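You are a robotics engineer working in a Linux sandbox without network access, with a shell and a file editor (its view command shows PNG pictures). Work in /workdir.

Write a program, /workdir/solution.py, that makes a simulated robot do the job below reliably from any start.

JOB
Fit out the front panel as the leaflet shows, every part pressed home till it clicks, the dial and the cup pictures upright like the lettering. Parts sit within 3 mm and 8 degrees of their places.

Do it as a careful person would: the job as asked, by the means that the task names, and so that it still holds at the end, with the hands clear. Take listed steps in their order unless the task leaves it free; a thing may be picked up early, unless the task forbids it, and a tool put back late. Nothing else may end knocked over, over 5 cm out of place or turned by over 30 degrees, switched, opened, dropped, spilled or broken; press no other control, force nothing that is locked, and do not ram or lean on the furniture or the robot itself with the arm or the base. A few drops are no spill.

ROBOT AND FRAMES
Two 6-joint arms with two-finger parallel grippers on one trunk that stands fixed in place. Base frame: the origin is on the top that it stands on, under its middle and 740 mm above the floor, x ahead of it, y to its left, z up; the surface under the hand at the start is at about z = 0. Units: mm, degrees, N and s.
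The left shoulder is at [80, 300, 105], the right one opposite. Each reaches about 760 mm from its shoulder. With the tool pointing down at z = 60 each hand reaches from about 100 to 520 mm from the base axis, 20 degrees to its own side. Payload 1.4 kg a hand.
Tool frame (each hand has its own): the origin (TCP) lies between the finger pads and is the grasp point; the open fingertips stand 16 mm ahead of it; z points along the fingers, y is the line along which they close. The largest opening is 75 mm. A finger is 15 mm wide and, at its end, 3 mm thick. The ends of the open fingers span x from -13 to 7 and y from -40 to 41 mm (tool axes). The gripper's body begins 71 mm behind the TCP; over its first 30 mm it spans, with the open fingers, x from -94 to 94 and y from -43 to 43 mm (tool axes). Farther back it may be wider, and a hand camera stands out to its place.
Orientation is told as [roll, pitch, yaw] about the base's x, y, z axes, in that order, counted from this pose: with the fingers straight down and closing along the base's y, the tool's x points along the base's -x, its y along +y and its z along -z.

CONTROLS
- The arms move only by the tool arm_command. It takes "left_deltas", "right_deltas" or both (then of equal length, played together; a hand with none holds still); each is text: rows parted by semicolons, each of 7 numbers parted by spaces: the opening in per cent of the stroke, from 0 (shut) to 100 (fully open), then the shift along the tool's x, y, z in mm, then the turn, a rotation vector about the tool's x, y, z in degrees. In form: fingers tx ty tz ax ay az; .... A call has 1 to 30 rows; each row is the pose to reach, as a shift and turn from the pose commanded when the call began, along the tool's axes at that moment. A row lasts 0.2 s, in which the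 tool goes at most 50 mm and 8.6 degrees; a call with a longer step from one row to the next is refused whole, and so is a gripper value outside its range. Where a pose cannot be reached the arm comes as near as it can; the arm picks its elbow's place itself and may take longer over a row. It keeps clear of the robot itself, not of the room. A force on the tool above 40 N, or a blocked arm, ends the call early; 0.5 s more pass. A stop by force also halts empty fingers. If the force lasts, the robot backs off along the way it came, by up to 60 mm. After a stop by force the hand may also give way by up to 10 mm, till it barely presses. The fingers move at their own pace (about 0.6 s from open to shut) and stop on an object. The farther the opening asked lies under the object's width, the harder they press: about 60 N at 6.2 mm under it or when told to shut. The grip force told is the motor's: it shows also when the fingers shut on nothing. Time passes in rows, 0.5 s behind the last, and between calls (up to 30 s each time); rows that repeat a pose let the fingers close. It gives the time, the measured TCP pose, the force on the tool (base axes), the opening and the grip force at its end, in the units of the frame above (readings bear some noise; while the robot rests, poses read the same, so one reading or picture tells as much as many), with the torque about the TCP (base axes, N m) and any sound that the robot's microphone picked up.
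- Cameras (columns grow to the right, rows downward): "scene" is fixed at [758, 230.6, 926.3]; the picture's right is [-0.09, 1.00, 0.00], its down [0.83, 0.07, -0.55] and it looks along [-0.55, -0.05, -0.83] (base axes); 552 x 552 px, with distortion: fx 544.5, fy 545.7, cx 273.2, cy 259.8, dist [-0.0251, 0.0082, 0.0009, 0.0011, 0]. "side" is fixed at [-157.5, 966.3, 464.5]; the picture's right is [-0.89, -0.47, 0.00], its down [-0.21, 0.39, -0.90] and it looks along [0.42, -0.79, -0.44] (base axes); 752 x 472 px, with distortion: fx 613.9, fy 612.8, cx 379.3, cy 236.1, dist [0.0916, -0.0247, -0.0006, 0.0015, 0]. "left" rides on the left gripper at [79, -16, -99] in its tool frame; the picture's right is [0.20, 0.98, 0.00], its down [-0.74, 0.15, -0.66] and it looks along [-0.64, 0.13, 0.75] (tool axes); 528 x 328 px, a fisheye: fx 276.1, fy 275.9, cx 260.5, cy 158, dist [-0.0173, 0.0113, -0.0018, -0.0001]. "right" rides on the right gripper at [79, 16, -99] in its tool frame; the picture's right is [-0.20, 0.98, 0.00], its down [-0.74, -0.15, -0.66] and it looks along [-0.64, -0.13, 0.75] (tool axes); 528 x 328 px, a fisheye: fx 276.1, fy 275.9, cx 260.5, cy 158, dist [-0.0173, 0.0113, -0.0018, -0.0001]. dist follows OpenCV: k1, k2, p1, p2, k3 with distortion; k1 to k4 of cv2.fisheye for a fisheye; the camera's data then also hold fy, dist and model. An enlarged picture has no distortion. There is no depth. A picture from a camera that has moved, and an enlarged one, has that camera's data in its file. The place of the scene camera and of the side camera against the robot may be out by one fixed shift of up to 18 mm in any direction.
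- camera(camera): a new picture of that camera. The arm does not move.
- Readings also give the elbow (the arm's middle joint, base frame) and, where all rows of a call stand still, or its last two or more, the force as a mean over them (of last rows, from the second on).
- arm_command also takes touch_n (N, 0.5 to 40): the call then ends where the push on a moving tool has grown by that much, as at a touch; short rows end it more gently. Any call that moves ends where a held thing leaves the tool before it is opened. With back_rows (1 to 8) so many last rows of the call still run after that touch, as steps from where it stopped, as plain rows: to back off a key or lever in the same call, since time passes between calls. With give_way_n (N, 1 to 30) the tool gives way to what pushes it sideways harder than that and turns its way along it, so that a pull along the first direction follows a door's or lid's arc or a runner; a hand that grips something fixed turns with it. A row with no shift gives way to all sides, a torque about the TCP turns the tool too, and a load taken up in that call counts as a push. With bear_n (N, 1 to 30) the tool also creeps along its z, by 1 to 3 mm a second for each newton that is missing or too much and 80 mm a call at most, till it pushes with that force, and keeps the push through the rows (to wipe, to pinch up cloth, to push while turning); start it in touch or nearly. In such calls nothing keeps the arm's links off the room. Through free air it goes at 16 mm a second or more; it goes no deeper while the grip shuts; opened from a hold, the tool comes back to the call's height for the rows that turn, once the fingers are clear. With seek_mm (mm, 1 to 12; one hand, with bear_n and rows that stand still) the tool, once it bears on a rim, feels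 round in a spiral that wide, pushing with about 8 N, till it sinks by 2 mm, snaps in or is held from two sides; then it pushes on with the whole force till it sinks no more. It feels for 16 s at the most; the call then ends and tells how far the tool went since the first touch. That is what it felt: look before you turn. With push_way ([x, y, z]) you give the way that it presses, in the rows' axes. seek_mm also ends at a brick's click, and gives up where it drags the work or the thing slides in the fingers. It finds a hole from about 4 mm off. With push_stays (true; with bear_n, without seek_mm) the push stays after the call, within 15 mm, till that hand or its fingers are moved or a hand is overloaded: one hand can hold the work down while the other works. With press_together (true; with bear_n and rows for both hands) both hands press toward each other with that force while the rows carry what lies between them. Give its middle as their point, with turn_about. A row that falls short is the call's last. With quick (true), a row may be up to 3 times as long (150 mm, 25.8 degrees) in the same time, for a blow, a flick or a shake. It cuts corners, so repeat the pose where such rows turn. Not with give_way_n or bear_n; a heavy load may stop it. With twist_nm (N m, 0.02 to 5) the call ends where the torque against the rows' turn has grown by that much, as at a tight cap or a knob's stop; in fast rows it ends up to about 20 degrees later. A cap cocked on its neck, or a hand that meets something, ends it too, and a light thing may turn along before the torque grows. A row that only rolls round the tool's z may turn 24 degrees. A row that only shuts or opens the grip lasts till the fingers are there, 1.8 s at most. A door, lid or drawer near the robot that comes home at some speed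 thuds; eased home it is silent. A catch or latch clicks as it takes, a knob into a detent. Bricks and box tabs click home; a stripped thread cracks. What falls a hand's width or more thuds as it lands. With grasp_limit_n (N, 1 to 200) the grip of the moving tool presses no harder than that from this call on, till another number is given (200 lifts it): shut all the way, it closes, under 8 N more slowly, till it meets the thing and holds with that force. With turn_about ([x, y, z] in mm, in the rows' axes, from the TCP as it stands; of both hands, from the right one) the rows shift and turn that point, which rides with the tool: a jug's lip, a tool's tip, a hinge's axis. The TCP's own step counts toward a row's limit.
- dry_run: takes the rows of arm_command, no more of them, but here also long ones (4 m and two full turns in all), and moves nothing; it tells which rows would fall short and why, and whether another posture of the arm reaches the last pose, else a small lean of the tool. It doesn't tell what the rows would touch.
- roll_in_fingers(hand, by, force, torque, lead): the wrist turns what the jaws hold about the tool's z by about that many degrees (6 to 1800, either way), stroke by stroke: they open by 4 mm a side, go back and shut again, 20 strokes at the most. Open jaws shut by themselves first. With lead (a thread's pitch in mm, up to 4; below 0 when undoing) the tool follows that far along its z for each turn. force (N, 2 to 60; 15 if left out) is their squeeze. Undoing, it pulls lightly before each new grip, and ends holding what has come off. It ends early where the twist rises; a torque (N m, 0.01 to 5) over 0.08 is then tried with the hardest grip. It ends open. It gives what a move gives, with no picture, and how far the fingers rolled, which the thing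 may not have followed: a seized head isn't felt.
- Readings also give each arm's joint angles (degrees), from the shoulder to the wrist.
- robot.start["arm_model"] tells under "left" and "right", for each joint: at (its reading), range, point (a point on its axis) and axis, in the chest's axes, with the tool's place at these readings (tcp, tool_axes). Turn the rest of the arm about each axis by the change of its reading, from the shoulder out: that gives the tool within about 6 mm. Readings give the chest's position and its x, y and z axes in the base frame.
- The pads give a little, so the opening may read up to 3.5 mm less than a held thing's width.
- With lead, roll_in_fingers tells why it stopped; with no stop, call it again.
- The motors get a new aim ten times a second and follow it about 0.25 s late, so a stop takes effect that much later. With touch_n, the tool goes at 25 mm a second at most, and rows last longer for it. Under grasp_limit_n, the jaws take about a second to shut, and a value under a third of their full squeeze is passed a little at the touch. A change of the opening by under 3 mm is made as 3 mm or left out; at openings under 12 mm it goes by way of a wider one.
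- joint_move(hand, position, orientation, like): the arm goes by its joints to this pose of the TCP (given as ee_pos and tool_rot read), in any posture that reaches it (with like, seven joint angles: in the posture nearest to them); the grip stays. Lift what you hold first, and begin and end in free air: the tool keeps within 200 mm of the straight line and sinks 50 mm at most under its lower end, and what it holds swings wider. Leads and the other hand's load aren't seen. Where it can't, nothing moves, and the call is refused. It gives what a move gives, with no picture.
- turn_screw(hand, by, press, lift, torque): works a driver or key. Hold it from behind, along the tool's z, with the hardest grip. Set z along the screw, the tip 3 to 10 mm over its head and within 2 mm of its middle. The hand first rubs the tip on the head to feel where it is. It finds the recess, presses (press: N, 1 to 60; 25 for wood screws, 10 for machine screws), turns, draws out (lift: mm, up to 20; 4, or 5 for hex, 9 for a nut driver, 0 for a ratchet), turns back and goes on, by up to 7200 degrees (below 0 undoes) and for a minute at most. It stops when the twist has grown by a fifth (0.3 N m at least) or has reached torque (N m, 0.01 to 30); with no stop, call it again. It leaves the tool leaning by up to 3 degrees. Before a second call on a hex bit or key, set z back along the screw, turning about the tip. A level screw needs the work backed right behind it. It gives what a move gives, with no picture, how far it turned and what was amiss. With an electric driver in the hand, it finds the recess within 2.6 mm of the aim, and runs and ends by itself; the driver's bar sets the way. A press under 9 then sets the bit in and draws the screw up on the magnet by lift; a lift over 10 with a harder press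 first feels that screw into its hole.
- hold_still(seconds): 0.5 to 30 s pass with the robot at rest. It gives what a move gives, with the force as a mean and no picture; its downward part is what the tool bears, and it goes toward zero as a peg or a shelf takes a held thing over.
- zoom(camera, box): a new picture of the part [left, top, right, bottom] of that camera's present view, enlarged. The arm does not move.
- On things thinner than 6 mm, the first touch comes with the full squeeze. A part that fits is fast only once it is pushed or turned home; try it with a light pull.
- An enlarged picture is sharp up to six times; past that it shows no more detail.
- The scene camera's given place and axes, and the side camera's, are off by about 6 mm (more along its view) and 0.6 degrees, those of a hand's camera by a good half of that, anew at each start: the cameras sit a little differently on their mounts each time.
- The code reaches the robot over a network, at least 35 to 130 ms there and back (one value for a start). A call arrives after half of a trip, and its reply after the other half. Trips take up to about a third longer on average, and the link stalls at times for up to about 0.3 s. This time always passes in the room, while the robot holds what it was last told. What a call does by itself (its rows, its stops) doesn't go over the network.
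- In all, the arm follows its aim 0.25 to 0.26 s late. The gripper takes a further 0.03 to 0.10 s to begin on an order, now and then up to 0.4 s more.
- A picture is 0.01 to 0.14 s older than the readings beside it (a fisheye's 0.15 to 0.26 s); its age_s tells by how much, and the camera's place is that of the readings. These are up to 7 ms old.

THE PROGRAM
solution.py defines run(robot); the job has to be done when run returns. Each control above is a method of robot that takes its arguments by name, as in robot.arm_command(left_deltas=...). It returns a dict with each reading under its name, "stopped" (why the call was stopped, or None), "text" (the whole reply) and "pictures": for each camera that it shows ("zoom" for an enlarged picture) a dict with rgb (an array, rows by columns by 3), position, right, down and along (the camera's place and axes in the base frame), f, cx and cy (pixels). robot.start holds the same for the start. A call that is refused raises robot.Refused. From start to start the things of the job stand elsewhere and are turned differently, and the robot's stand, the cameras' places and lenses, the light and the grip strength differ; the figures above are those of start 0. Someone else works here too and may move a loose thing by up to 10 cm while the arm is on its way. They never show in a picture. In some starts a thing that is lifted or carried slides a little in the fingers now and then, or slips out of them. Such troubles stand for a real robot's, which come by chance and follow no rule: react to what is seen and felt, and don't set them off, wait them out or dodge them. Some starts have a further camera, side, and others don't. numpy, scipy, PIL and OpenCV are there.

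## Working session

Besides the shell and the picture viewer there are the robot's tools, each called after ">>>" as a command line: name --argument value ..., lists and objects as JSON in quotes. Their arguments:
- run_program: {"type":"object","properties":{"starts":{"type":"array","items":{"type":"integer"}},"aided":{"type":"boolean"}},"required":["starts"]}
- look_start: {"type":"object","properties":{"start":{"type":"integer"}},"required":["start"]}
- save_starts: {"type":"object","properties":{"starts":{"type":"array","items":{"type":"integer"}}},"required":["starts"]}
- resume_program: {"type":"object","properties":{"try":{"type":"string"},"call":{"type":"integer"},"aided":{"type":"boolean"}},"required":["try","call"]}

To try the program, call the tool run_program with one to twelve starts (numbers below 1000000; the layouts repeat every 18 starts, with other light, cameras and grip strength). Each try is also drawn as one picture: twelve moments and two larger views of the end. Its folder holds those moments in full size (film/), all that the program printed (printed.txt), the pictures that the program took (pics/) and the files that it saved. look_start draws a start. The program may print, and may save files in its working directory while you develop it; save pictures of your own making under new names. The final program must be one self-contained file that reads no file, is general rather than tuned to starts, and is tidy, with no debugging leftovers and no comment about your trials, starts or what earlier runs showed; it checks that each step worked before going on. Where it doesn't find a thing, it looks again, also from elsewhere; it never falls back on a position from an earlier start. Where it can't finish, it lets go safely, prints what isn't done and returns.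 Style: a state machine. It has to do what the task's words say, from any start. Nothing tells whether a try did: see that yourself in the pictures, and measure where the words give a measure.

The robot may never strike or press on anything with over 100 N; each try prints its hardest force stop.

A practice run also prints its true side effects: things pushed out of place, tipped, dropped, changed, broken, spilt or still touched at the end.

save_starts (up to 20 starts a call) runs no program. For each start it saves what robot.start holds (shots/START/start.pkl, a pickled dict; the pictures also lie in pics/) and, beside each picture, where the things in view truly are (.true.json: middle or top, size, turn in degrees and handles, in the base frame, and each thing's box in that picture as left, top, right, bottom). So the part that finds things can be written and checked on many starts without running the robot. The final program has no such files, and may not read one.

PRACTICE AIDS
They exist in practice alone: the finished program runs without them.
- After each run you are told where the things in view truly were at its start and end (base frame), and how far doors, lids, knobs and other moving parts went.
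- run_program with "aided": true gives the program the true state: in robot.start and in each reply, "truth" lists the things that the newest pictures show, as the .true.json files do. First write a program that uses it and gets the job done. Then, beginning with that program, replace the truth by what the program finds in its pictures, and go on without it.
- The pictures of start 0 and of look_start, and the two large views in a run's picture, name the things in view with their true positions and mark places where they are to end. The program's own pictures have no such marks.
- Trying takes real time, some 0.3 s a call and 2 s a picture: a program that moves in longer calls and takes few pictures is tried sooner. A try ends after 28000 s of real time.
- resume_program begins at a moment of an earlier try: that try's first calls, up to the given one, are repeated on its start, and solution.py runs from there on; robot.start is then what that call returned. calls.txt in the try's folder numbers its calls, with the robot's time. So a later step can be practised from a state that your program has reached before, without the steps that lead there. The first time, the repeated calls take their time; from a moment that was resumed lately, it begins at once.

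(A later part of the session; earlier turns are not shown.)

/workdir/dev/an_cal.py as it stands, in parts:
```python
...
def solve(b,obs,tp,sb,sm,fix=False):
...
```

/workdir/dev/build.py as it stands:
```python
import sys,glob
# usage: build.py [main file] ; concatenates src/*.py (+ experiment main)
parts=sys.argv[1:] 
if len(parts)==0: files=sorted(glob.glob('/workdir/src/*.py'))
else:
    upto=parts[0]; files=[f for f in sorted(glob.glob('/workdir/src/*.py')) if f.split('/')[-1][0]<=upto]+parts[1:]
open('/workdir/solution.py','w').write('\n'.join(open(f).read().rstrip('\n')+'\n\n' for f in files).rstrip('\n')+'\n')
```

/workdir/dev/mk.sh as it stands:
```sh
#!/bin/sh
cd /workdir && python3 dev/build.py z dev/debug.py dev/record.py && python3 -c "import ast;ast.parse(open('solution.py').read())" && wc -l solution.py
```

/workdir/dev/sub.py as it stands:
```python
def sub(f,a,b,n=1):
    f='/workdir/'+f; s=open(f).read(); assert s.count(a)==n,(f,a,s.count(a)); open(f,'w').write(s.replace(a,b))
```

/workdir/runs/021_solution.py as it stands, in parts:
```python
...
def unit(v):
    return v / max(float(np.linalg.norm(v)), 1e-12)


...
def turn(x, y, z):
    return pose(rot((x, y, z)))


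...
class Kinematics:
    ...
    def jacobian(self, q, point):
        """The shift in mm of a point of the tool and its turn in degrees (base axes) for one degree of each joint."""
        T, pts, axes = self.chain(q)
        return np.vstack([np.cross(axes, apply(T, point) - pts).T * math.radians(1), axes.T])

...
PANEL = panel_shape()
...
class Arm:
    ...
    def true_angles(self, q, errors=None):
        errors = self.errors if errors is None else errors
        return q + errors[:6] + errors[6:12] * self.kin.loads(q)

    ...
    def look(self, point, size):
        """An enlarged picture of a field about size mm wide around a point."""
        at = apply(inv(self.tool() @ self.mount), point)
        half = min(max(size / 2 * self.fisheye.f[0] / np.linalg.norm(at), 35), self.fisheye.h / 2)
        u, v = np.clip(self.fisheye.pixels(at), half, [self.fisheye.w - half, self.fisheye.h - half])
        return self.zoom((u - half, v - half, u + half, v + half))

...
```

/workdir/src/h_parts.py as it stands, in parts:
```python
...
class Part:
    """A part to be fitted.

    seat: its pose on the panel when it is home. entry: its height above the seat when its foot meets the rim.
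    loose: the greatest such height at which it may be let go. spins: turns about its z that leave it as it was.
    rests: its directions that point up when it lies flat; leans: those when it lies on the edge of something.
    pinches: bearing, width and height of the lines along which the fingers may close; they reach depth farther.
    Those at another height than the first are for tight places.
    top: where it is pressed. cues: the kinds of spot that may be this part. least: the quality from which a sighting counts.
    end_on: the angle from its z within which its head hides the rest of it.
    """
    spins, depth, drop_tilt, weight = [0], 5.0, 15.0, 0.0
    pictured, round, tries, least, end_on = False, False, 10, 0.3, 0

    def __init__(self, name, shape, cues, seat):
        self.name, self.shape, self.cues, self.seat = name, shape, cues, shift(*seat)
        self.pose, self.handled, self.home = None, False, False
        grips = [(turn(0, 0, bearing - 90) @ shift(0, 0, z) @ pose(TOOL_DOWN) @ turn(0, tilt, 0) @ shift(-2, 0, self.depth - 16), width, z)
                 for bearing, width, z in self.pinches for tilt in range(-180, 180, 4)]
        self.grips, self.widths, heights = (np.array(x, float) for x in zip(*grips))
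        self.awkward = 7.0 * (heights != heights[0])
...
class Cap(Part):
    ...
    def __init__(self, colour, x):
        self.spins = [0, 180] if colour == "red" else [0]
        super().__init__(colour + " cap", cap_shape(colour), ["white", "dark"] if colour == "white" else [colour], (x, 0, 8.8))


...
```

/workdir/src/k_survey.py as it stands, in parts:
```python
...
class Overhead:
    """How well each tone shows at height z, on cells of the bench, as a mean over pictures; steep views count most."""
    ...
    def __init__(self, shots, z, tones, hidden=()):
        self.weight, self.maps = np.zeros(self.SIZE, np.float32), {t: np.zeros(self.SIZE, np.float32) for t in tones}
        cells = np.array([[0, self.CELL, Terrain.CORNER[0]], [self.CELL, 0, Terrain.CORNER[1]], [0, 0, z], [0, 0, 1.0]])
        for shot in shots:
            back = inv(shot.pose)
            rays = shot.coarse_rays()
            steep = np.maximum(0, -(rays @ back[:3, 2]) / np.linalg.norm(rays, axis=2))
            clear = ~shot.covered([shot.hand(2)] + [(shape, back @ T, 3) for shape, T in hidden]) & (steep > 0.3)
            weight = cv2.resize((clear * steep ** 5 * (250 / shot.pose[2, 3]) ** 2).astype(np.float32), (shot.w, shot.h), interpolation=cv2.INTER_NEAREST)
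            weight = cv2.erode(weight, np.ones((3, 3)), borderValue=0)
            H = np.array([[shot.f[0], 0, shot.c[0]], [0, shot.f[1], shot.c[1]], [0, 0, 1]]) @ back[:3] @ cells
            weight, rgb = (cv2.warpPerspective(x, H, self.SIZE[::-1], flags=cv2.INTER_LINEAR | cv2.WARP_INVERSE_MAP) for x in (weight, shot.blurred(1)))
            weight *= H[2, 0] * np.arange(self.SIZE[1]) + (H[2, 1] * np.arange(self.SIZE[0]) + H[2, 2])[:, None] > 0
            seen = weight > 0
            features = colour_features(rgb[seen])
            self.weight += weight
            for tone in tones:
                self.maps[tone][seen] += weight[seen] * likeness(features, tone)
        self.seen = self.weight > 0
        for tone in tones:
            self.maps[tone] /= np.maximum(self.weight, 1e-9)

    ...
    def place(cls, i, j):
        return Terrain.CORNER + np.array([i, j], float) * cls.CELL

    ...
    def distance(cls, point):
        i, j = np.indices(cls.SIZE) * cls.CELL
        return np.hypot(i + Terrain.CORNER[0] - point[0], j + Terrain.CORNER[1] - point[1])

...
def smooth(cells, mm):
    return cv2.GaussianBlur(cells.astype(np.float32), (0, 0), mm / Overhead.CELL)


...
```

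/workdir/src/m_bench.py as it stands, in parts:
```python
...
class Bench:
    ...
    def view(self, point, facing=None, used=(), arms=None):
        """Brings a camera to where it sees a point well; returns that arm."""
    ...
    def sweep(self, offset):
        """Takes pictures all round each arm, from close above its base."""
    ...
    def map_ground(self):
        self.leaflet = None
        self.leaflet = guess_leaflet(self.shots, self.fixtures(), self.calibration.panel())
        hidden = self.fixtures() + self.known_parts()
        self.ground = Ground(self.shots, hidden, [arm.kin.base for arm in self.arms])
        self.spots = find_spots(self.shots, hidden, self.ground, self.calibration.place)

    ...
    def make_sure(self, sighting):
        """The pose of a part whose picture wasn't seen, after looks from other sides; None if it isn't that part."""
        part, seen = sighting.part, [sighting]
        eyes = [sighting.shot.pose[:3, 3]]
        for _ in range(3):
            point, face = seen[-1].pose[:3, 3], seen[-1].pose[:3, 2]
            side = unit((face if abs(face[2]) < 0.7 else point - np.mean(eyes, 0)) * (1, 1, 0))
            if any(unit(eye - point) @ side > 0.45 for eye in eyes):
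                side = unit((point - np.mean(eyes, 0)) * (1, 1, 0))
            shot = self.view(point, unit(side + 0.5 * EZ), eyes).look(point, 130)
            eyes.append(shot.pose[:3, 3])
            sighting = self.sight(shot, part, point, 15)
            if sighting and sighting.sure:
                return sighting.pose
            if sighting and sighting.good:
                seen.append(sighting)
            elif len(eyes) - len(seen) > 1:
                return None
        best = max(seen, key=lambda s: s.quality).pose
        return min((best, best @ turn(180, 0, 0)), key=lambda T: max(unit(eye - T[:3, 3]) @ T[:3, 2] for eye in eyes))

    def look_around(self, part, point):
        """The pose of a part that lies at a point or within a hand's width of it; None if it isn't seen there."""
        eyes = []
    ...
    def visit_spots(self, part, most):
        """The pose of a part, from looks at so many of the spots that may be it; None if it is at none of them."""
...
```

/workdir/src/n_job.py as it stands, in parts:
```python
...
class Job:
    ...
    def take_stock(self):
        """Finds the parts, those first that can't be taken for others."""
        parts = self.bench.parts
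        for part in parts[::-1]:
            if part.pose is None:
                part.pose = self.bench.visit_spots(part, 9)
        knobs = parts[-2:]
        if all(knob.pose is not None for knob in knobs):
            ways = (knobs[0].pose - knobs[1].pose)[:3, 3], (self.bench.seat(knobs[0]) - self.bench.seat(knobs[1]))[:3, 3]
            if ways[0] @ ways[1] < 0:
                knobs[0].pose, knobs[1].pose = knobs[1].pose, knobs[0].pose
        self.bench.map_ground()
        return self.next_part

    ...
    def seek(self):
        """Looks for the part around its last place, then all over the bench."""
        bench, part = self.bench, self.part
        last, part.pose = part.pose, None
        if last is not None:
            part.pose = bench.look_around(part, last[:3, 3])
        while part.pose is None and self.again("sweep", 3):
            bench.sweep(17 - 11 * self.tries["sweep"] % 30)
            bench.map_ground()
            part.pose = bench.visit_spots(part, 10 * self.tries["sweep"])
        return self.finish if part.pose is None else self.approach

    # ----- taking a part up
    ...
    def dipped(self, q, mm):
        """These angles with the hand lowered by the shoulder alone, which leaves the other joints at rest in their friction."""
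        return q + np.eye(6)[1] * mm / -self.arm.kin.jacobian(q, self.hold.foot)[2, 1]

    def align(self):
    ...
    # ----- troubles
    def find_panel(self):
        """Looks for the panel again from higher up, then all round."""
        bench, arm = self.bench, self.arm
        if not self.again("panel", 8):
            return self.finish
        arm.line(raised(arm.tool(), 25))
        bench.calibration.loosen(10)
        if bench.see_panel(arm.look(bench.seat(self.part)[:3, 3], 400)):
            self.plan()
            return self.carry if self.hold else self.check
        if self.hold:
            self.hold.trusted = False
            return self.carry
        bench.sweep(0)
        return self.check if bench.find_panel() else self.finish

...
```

```bash
cd /workdir; python3 - <<'E'
exec(open('/workdir/dev/sub.py').read())
f='src/n_job.py'
sub(f,'''        """These angles with the hand lowered by the shoulder alone, which leaves the other joints at rest in their friction."""
        return q + np.eye(6)[1] * mm / -self.arm.kin.jacobian(q, self.hold.foot)[2, 1]
''','''        """These angles with the part lowered: by the shoulder alone where that is steep enough, which leaves the other joints at rest."""
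        J = self.arm.kin.jacobian(self.arm.true_angles(q), self.hold.foot)
        steep = math.hypot(*J[:2, 1]) < 0.27 * -J[2, 1]
        return q - mm * (np.eye(6)[1] / J[2, 1] if steep else np.linalg.solve(J, np.eye(6)[2]))
''')
sub(f,'''            bench.sweep(17 - 11 * self.tries["sweep"] % 30)
            bench.map_ground()
            part.pose = bench.visit_spots(part, 10 * self.tries["sweep"])
''','''            bench.sweep(17 - 11 * self.tries["sweep"] % 30)
            bench.comb(50 * self.tries["sweep"])
            bench.map_ground()
            part.pose = bench.visit_spots(part, 14 * self.tries["sweep"])
''')
sub(f,'self.bench.visit_spots(part, 9)','self.bench.visit_spots(part, 14)')
f='src/m_bench.py'
sub(f,'''    def find_panel(self):''','''    def comb(self, offset):
        """Adds steep pictures of the bench all round the panel, which show less glare than those of the sweep."""
        wanted = (Overhead.distance(self.calibration.place) < 560) & (np.min([Overhead.distance(arm.kin.base) for arm in self.arms], 0) < 680)
        wanted &= smooth(self.ground.clutter, 30) < 0.3
        for j in range(offset // Overhead.CELL % 75, Overhead.SIZE[1], 75):
            for i in range(175 + offset // Overhead.CELL % 75, Overhead.SIZE[0], 75):
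                point = np.append(Overhead.place(i, j), 10.0)
                if wanted[i, j]:
                    with contextlib.suppress(NoWay):
                        self.shots.append(self.view(point).look(point, 330))

    def find_panel(self):''')
sub(f,'''        best = max(seen, key=lambda s: s.quality).pose
        return min((best, best @ turn(180, 0, 0)), key=lambda T: max(unit(eye - T[:3, 3]) @ T[:3, 2] for eye in eyes))
''','''        best = max(seen, key=lambda s: s.quality)
        if best.quality < part.least_blank:
            return None
        return min((best.pose, best.pose @ turn(180, 0, 0)), key=lambda T: max(unit(eye - T[:3, 3]) @ T[:3, 2] for eye in eyes))
''')
f='src/h_parts.py'
sub(f,'pictured, round, tries, least, end_on = False, False, 10, 0.3, 0','pictured, round, tries, least, least_blank, end_on = False, False, 10, 0.3, 0.3, 0')
sub(f,'''least: the quality from which a sighting counts.
''','''least: the quality from which a sighting counts,
    least_blank: that for one without its picture. ''')
sub(f,'without its picture.     end_on','without its picture. end_on')
sub(f,'''        self.spins = [0, 180] if colour == "red" else [0]
''','''        self.spins, self.least_blank = [0, 180] if colour == "red" else [0], 0.52 if colour == "white" else 0.3
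''')
sub('src/k_survey.py','[(shape, back @ T, 3) for shape, T in hidden]','[(shape, back @ T, 7 if shape is PANEL else 3) for shape, T in hidden]')
E
time python3 dev/ev_stock.py
```

```text
0: 4w0.58 1d0.89 | 1: 3w0.63 7w0.43 | 2: 3w0.58 5w0.40 | 3: 3d0.44 4w0.43 | 4: 9d0.34 4w0.41 | 5: 3w0.56 6w0.48 | 6: 8d0.27 3w0.50 | 7: 7w0.45 4w0.57 | 8: 4w0.60 11w0.39 | 9: 3w0.47 6w0.41 | 10: 6d0.48 3d0.63 | 11: 3w0.60 6d0.55 | 12: 4w0.53 9w0.42 | 13: 4w0.64 1d0.96 | 14: 7w0.58 1d0.93 | 15: 6w0.58 1d0.97 | 16: 8w0.47 11w0.42 | 17: 6w0.59 9d0.43 | 020_start0: 4w0.57 1d0.86 | 020_start1: 3w0.62 6w0.43 | 020_start14: 7w0.56 1d0.92 | 020_start3: 3d0.45 4w0.41 | 020_start7: 7w0.45 5w0.56 | 020_start9: 3w0.47 6w0.40 | 021_start20: 3w0.56 6w0.41 | 021_start22: 10d0.36 6w0.42 | 021_start25: -- 4w0.58 | 021_start29: 3w0.60 7d0.54 | 021_start31: 4w0.62 1d0.98 | 021_start33: 5w0.57 1d1.02
real	1m31.186s
user	2m55.516s
sys	0m1.823s
```

```bash
cd /workdir; python3 - <<'E'
exec(open('/workdir/dev/sub.py').read())
sub('src/k_survey.py','[(shape, back @ T, 7 if shape is PANEL else 3) for shape, T in hidden]','[(shape, back @ T, 3) for shape, T in hidden]')
E
dev/mk.sh; cp solution.py runs/022_solution.py
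```

```text
2569 solution.py
```

>>> run_program --starts '[25,33,24,26,28,30]'

```text
start 25: the program ran to its end; ended at 1694 s after 923 calls; force stops 0; side effects: none; picture: runs/022_start25/film.png
truly, at the start (base frame, mm): front panel middle [303.0, 228.0, 27.0], turned 62.0 degrees; white button cap middle [601.0, 414.0, 9.0], turned -15.0 degrees; yellow button cap middle [713.0, 219.0, 9.0], turned -12.0 degrees; green button cap middle [524.0, 60.0, 12.0], turned 126.0 degrees; blue button cap middle [496.0, 227.0, 11.0], turned 121.0 degrees; red button cap middle [473.0, 1.0, 9.0], turned -80.0 degrees; panel gauge middle [250.0, -148.0, 22.0], turned -119.0 degrees; green pilot lens middle [393.0, -71.0, 8.0], turned 79.0 degrees; orange pilot lens middle [552.0, 257.0, 16.0], turned -72.0 degrees; mains rocker middle [148.0, -113.0, 13.0], turned -49.0 degrees; walnut knob middle [535.0, 392.0, 14.0], turned -174.0 degrees; walnut knob middle [140.0, -13.0, 14.0], turned 0.0 degrees; brass union nut middle [203.0, -411.0, 12.0], turned -136.0 degrees; brass union nut middle [229.0, -438.0, 12.0], turned 117.0 degrees; kitting board middle [546.0, 182.0, 4.0], turned -131.0 degrees; brass union nut middle [180.0, -435.0, 12.0], turned -60.0 degrees
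truly, at the end (base frame, mm): front panel middle [303.0, 228.0, 27.0], turned 62.0 degrees; white button cap middle [271.0, 169.0, 43.0], turned 61.0 degrees; yellow button cap middle [286.0, 196.0, 43.0], turned 61.0 degrees; green button cap middle [301.0, 224.0, 43.0], turned 61.0 degrees; blue button cap middle [316.0, 251.0, 43.0], turned 62.0 degrees; red button cap middle [330.0, 278.0, 43.0], turned 61.0 degrees; panel gauge middle [244.0, 118.0, 28.0], turned 64.0 degrees; green pilot lens middle [332.0, 326.0, 31.0], turned 93.0 degrees; orange pilot lens middle [370.0, 306.0, 31.0], turned 124.0 degrees; mains rocker middle [371.0, 353.0, 31.0], turned -120.0 degrees; walnut knob middle [394.0, 395.0, 54.0], turned -105.0 degrees; walnut knob middle [213.0, 61.0, 54.0], turned -177.0 degrees; brass union nut middle [157.0, -458.0, 12.0], turned 86.0 degrees; brass union nut middle [180.0, -435.0, 12.0], turned -60.0 degrees; brass union nut middle [203.0, -411.0, 12.0], turned -136.0 degrees; parts bin middle [219.0, -474.0, 30.0], turned -135.0 degrees
All parts are fitted.
calls 923 real 1652 cpu 203 mem 450 began 55:30

start 33: the program ran to its end; ended at 1282 s after 704 calls; force stops 0; side effects: none; picture: runs/022_start33/film.png
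truly, at the start (base frame, mm): front panel middle [230.0, -231.0, 27.0], turned -93.0 degrees; white button cap middle [569.0, 36.0, 9.0], turned -17.0 degrees; yellow button cap middle [407.0, -200.0, 9.0], turned -153.0 degrees; green button cap middle [325.0, 187.0, 9.0], turned 131.0 degrees; blue button cap middle [423.0, -129.0, 17.0], turned -8.0 degrees; red button cap middle [196.0, 90.0, 9.0], turned 163.0 degrees; panel gauge middle [427.0, -485.0, 26.0], turned 69.0 degrees; green pilot lens middle [261.0, -505.0, 8.0], turned -160.0 degrees; orange pilot lens middle [338.0, -321.0, 16.0], turned 3.0 degrees; mains rocker middle [396.0, -58.0, 21.0], turned -165.0 degrees; walnut knob middle [97.0, 73.0, 14.0], turned -117.0 degrees; walnut knob middle [143.0, -545.0, 14.0], turned 135.0 degrees; kitting board middle [410.0, -385.0, 15.0], turned -68.0 degrees; leaflet middle [637.0, -240.0, 133.0], turned -88.0 degrees; kitting board middle [405.0, -45.0, 4.0], turned -90.0 degrees
truly, at the end (base frame, mm): front panel middle [230.0, -232.0, 27.0], turned -93.0 degrees; white button cap middle [233.0, -165.0, 43.0], turned -93.0 degrees; yellow button cap middle [232.0, -196.0, 43.0], turned -93.0 degrees; green button cap middle [230.0, -227.0, 43.0], turned -94.0 degrees; blue button cap middle [228.0, -257.0, 43.0], turned -93.0 degrees; red button cap middle [226.0, -288.0, 43.0], turned 87.0 degrees; panel gauge middle [237.0, -107.0, 28.0], turned -93.0 degrees; green pilot lens middle [246.0, -333.0, 31.0], turned -118.0 degrees; orange pilot lens middle [202.0, -330.0, 31.0], turned -107.0 degrees; mains rocker middle [221.0, -373.0, 31.0], turned -93.0 degrees; walnut knob middle [241.0, -42.0, 54.0], turned 154.0 degrees; walnut knob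 middle [218.0, -421.0, 54.0], turned 42.0 degrees; kitting board middle [410.0, -385.0, 15.0], turned -68.0 degrees
All parts are fitted.
calls 704 real 1343 cpu 104 mem 429 began 55:17

start 24: the program ran to its end; ended at 880 s after 475 calls; force stops 0; side effects: none; picture: runs/022_start24/film.png
truly, at the start (base frame, mm): front panel middle [220.0, 203.0, 27.0], turned -94.0 degrees; white button cap middle [383.0, 361.0, 17.0], turned -62.0 degrees; yellow button cap middle [337.0, 356.0, 13.0], turned -138.0 degrees; green button cap middle [371.0, 228.0, 17.0], turned 38.0 degrees; blue button cap middle [290.0, 547.0, 9.0], turned -140.0 degrees; red button cap middle [238.0, 508.0, 9.0], turned -21.0 degrees; panel gauge middle [314.0, -106.0, 18.0], turned 160.0 degrees; green pilot lens middle [439.0, -64.0, 16.0], turned 64.0 degrees; orange pilot lens middle [343.0, 447.0, 8.0], turned 122.0 degrees; mains rocker middle [400.0, 120.0, 21.0], turned 41.0 degrees; walnut knob middle [109.0, 515.0, 14.0], turned 70.0 degrees; walnut knob middle [106.0, 42.0, 14.0], turned 77.0 degrees; kitting board middle [391.0, 322.0, 4.0], turned -100.0 degrees; brass union nut middle [584.0, -297.0, 12.0], turned -91.0 degrees; brass union nut middle [584.0, -330.0, 12.0], turned -15.0 degrees; brass union nut middle [584.0, -363.0, 12.0], turned 131.0 degrees
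truly, at the end (base frame, mm): front panel middle [220.0, 203.0, 27.0], turned -94.0 degrees; white button cap middle [225.0, 270.0, 43.0], turned -95.0 degrees; yellow button cap middle [223.0, 239.0, 43.0], turned -95.0 degrees; green button cap middle [220.0, 208.0, 43.0], turned -94.0 degrees; blue button cap middle [218.0, 177.0, 43.0], turned -95.0 degrees; red button cap middle [216.0, 146.0, 43.0], turned 85.0 degrees; panel gauge middle [230.0, 328.0, 28.0], turned -95.0 degrees; green pilot lens middle [234.0, 102.0, 31.0], turned -39.0 degrees; orange pilot lens middle [190.0, 105.0, 31.0], turned -141.0 degrees; mains rocker middle [209.0, 61.0, 31.0], turned 86.0 degrees; walnut knob middle [235.0, 392.0, 54.0], turned -10.0 degrees; walnut knob middle [205.0, 14.0, 54.0], turned 44.0 degrees; cam ring middle [243.0, -853.0, 19.0], turned -55.0 degrees; kitting board middle [391.0, 322.0, 4.0], turned -100.0 degrees
All parts are fitted.
calls 475 real 872 cpu 96 mem 402 began 55:15

start 26: the program ran to its end; ended at 1217 s after 671 calls; force stops 1, the hardest at 41 N; side effects: none; picture: runs/022_start26/film.png
truly, at the start (base frame, mm): front panel middle [202.0, -222.0, 27.0], turned -84.0 degrees; white button cap middle [364.0, 67.0, 9.0], turned 53.0 degrees; yellow button cap middle [447.0, -273.0, 9.0], turned 124.0 degrees; green button cap middle [443.0, -114.0, 17.0], turned 92.0 degrees; blue button cap middle [365.0, -213.0, 17.0], turned -16.0 degrees; red button cap middle [314.0, 85.0, 9.0], turned -2.0 degrees; panel gauge middle [232.0, -578.0, 18.0], turned -167.0 degrees; green pilot lens middle [335.0, -582.0, 8.0], turned -39.0 degrees; orange pilot lens middle [429.0, -437.0, 8.0], turned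 -58.0 degrees; mains rocker middle [359.0, -475.0, 21.0], turned 40.0 degrees; walnut knob middle [38.0, 84.0, 14.0], turned -165.0 degrees; walnut knob middle [-18.0, -423.0, 14.0], turned 137.0 degrees; kitting board middle [355.0, -405.0, 15.0], turned -90.0 degrees; leaflet middle [578.0, -278.0, 133.0], turned -91.0 degrees; kitting board middle [394.0, -114.0, 4.0], turned -89.0 degrees
truly, at the end (base frame, mm): front panel middle [201.0, -222.0, 27.0], turned -83.0 degrees; white button cap middle [194.0, -155.0, 43.0], turned -83.0 degrees; yellow button cap middle [197.0, -186.0, 43.0], turned -84.0 degrees; green button cap middle [201.0, -217.0, 43.0], turned -83.0 degrees; blue button cap middle [204.0, -248.0, 43.0], turned -83.0 degrees; red button cap middle [208.0, -279.0, 44.0], turned 96.0 degrees; panel gauge middle [187.0, -97.0, 28.0], turned -84.0 degrees; green pilot lens middle [234.0, -319.0, 31.0], turned -141.0 degrees; orange pilot lens middle [191.0, -323.0, 33.0], turned -113.0 degrees; mains rocker middle [217.0, -363.0, 31.0], turned 96.0 degrees; walnut knob middle [223.0, -410.0, 54.0], turned -112.0 degrees; walnut knob middle [180.0, -33.0, 54.0], turned 51.0 degrees; kitting board middle [355.0, -405.0, 15.0], turned -90.0 degrees
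All parts are fitted.
calls 671 real 1263 cpu 135 mem 385 began 55:17

start 28: the program ran to its end; ended at 1163 s after 617 calls; force stops 0; side effects: none; picture: runs/022_start28/film.png
truly, at the start (base frame, mm): front panel middle [234.0, -10.0, 27.0], turned -88.0 degrees; white button cap middle [306.0, 236.0, 10.0], turned 107.0 degrees; yellow button cap middle [359.0, 61.0, 17.0], turned 74.0 degrees; green button cap middle [474.0, 58.0, 9.0], turned 125.0 degrees; blue button cap middle [116.0, 171.0, 9.0], turned -177.0 degrees; red button cap middle [220.0, 302.0, 9.0], turned -165.0 degrees; panel gauge middle [439.0, -203.0, 23.0], turned -136.0 degrees; green pilot lens middle [472.0, -1.0, 8.0], turned 124.0 degrees; orange pilot lens middle [442.0, -69.0, 8.0], turned 44.0 degrees; mains rocker middle [335.0, -312.0, 13.0], turned 97.0 degrees; walnut knob middle [409.0, 331.0, 14.0], turned 166.0 degrees; walnut knob middle [231.0, -309.0, 14.0], turned 90.0 degrees; kitting board middle [377.0, 147.0, 4.0], turned -88.0 degrees; kitting board middle [380.0, -126.0, 15.0], turned -90.0 degrees; brass union nut middle [584.0, -497.0, 12.0], turned -91.0 degrees; leaflet middle [622.0, 85.0, 133.0], turned -90.0 degrees
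truly, at the end (base frame, mm): front panel middle [233.0, -11.0, 27.0], turned -88.0 degrees; white button cap middle [231.0, 56.0, 43.0], turned -88.0 degrees; yellow button cap middle [232.0, 25.0, 43.0], turned -89.0 degrees; green button cap middle [233.0, -6.0, 43.0], turned -88.0 degrees; blue button cap middle [234.0, -37.0, 43.0], turned -88.0 degrees; red button cap middle [235.0, -68.0, 43.0], turned 92.0 degrees; panel gauge middle [229.0, 114.0, 28.0], turned -86.0 degrees; green pilot lens middle [259.0, -110.0, 31.0], turned -60.0 degrees; orange pilot lens middle [215.0, -111.0, 31.0], turned -70.0 degrees; mains rocker middle [238.0, -153.0, 31.0], turned -89.0 degrees; walnut knob middle [227.0, 179.0, 54.0], turned 81.0 degrees; walnut knob middle [240.0, -201.0, 54.0], turned 76.0 degrees
All parts are fitted.
calls 617 real 1210 cpu 149 mem 431 began 55:17

start 30: the program ran to its end; ended at 1482 s after 791 calls; force stops 0; side effects: none; picture: runs/022_start30/film.png
truly, at the start (base frame, mm): front panel middle [246.0, 2.0, 27.0], turned 84.0 degrees; white button cap middle [236.0, 375.0, 9.0], turned 35.0 degrees; yellow button cap middle [468.0, 346.0, 9.0], turned -34.0 degrees; green button cap middle [484.0, 2.0, 9.0], turned -77.0 degrees; blue button cap middle [401.0, 322.0, 9.0], turned 24.0 degrees; red button cap middle [422.0, 115.0, 17.0], turned 106.0 degrees; panel gauge middle [381.0, -367.0, 18.0], turned -110.0 degrees; green pilot lens middle [402.0, -214.0, 16.0], turned 125.0 degrees; orange pilot lens middle [472.0, -184.0, 11.0], turned 38.0 degrees; mains rocker middle [318.0, -268.0, 13.0], turned -16.0 degrees; walnut knob middle [178.0, 316.0, 14.0], turned 1.0 degrees; walnut knob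 middle [144.0, -415.0, 14.0], turned -53.0 degrees; kitting board middle [412.0, -159.0, 15.0], turned -90.0 degrees; kitting board middle [395.0, 120.0, 4.0], turned -91.0 degrees; brass union nut middle [584.0, -497.0, 12.0], turned -91.0 degrees; brass union nut middle [584.0, -530.0, 12.0], turned -15.0 degrees
truly, at the end (base frame, mm): front panel middle [245.0, 1.0, 27.0], turned 84.0 degrees; white button cap middle [238.0, -65.0, 43.0], turned 83.0 degrees; yellow button cap middle [242.0, -35.0, 43.0], turned 84.0 degrees; green button cap middle [245.0, -4.0, 43.0], turned 85.0 degrees; blue button cap middle [248.0, 27.0, 43.0], turned 84.0 degrees; red button cap middle [251.0, 58.0, 43.0], turned 83.0 degrees; panel gauge middle [233.0, -123.0, 28.0], turned 84.0 degrees; green pilot lens middle [233.0, 103.0, 31.0], turned -161.0 degrees; orange pilot lens middle [277.0, 98.0, 31.0], turned -99.0 degrees; mains rocker middle [259.0, 142.0, 31.0], turned 85.0 degrees; walnut knob middle [264.0, 190.0, 54.0], turned 99.0 degrees; walnut knob middle [226.0, -188.0, 54.0], turned 24.0 degrees
All parts are fitted.
calls 791 real 1483 cpu 152 mem 436 began 55:28
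```

```bash
cd /workdir; for s in 26 25 33 24 28 30; do dev/st 022_start$s | grep -v "\] ok$" | cut -c1-330; done; W=170 dev/lg 022_start26 "seated|  press|##|!!|== (ins|pre|next)" | awk '/red cap/,/green lens/' | cut -c1-140 | head -70
```

```text
surv take 
255 [red cap] appr gras carr alig inse alig inse alig inse alig inse *snap *pop chec 
356 [orange lens] appr gras carr look set_ seek appr gras carr alig inse *snap *pop chec 
406 [green lens] appr gras carr alig inse *snap chec pres chec 
444 [rocker right] appr gras carr alig inse chec pres *snap chec 
480 [steam knob] seek appr seek ok
670 [right t] fini repo 

surv take 
159 [white cap] seek *right !!Blocked(stopped in row)@215 reco *right seek *right !!Blocked(stopped in row)@218 reco seek ok
380 [yellow cap] appr seek appr gras carr look set_ seek appr gras carr alig inse alig inse *snap chec 
446 [green cap] appr gras carr look set_ seek appr gras carr alig carr alig inse chec pres *snap chec 
518 [blue cap] appr gras carr !!NoWay(no free way)@528 reco carr !!NoWay(no free way)@530 reco carr look set_ seek appr gras carr alig inse chec pres *snap chec 
623 [gauge left] appr gras carr alig inse chec pres *snap chec 
672 [orange lens] appr gras carr alig inse chec pres *snap chec 
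717 [green lens] appr gras carr look set_ seek appr gras carr alig inse *snap chec pres chec 
787 [rocker left] appr gras carr look set_ seek appr gras carr alig inse chec pres *snap chec 
922 [left t] fini repo 

surv take 
108 [white cap] appr gras carr look set_ seek ok
189 [green cap] appr gras carr look set_ seek ok
296 [gauge right] appr gras !!Blocked(stopped in row)@303 reco seek ok
338 [orange lens] appr gras carr alig inse alig inse alig inse alig inse alig inse alig inse alig inse alig inse mist carr look set_ seek appr gras carr alig inse chec pres *snap chec 
540 [green lens] appr gras carr look set_ seek appr gras carr alig inse chec pres *snap chec 
595 [rocker right] appr gras carr look set_ seek appr gras carr alig inse chec pres *snap chec 
703 [right t] fini repo 

surv take 
280 [orange lens] appr gras carr look set_ seek appr gras carr alig inse chec pres *snap chec 
377 [rocker right] appr gras seek ok
474 [right t] fini repo 

surv take 
118 [white cap] appr seek appr gras carr look set_ seek ok
224 [blue cap] appr gras carr alig inse chec pres *snap chec 
290 [gauge left] appr gras carr alig inse chec pres *snap chec 
339 [orange lens] appr seek appr seek appr gras carr alig carr alig inse chec pres *snap chec 
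386 [green lens] appr gras carr look set_ seek appr gras carr alig inse chec pres *snap chec 
461 [rocker right] appr gras carr alig inse alig mist carr look set_ seek appr gras carr alig inse chec pres *snap chec 
616 [right t] fini repo 

surv take 
207 [blue cap] seek ok
436 [orange lens] appr gras carr look set_ seek appr gras carr alig inse alig inse alig inse alig inse alig inse alig mist carr alig mist carr look set_ seek appr seek appr gras carr alig carr alig inse chec pres *snap chec 
667 [rocker right] appr gras carr look set_ seek appr gras carr alig inse chec pres *snap chec 
790 [left t] fini repo 

273 == insert red cap right t 509.00
283 == insert red cap right t 529.10
293 == insert red cap right t 549.30
316 == insert red cap right t 590.70
321 ## heard: snap
322 ## heard: pop
327 seated s0.89 a0.94 q0.66 sh0.9 [0.3 1.4 1.6 0.4] [0.1 0.3 1.4] clicks 1 v85
327 == next_part red cap right t 612.00
345 == insert gauge right t 642.40
350 ## heard: snap
356 seated s0.89 a0.95 q0.77 sh1.0 [0.1 -0.9 0.8 0.2] [-0.1 0.1 -0.9] clicks 1 v92
356 == next_part gauge right t 663.60
394 == insert orange lens right t 725.50
400 ## heard: snap
403 ## heard: pop
406 seated s0.95 a0.89 q0.53 sh1.0 [0.2 3.8 1. 0. ] [-0. 0.2 3.8] clicks 1 v103
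406 == next_part orange lens right t 743.50
420 == insert green lens right t 770.20
```

```bash
cd /workdir && wc -l src/*.py && ls runs | tail -20
```

```text
   103 src/a_geom.py
   103 src/b_kin.py
    36 src/c_camera.py
   170 src/d_shape.py
   127 src/e_models.py
   183 src/f_fit.py
   272 src/g_arm.py
   120 src/h_parts.py
   100 src/i_terrain.py
   213 src/j_plan.py
   141 src/k_survey.py
   235 src/l_sight.py
   269 src/m_bench.py
   381 src/n_job.py
  2453 total
021_solution.py
021_start20
021_start22
021_start24
021_start25
021_start26
021_start28
021_start29
021_start30
021_start31
021_start33
021_start34
021_start35
022_solution.py
022_start24
022_start25
022_start26
022_start28
022_start30
022_start33
```

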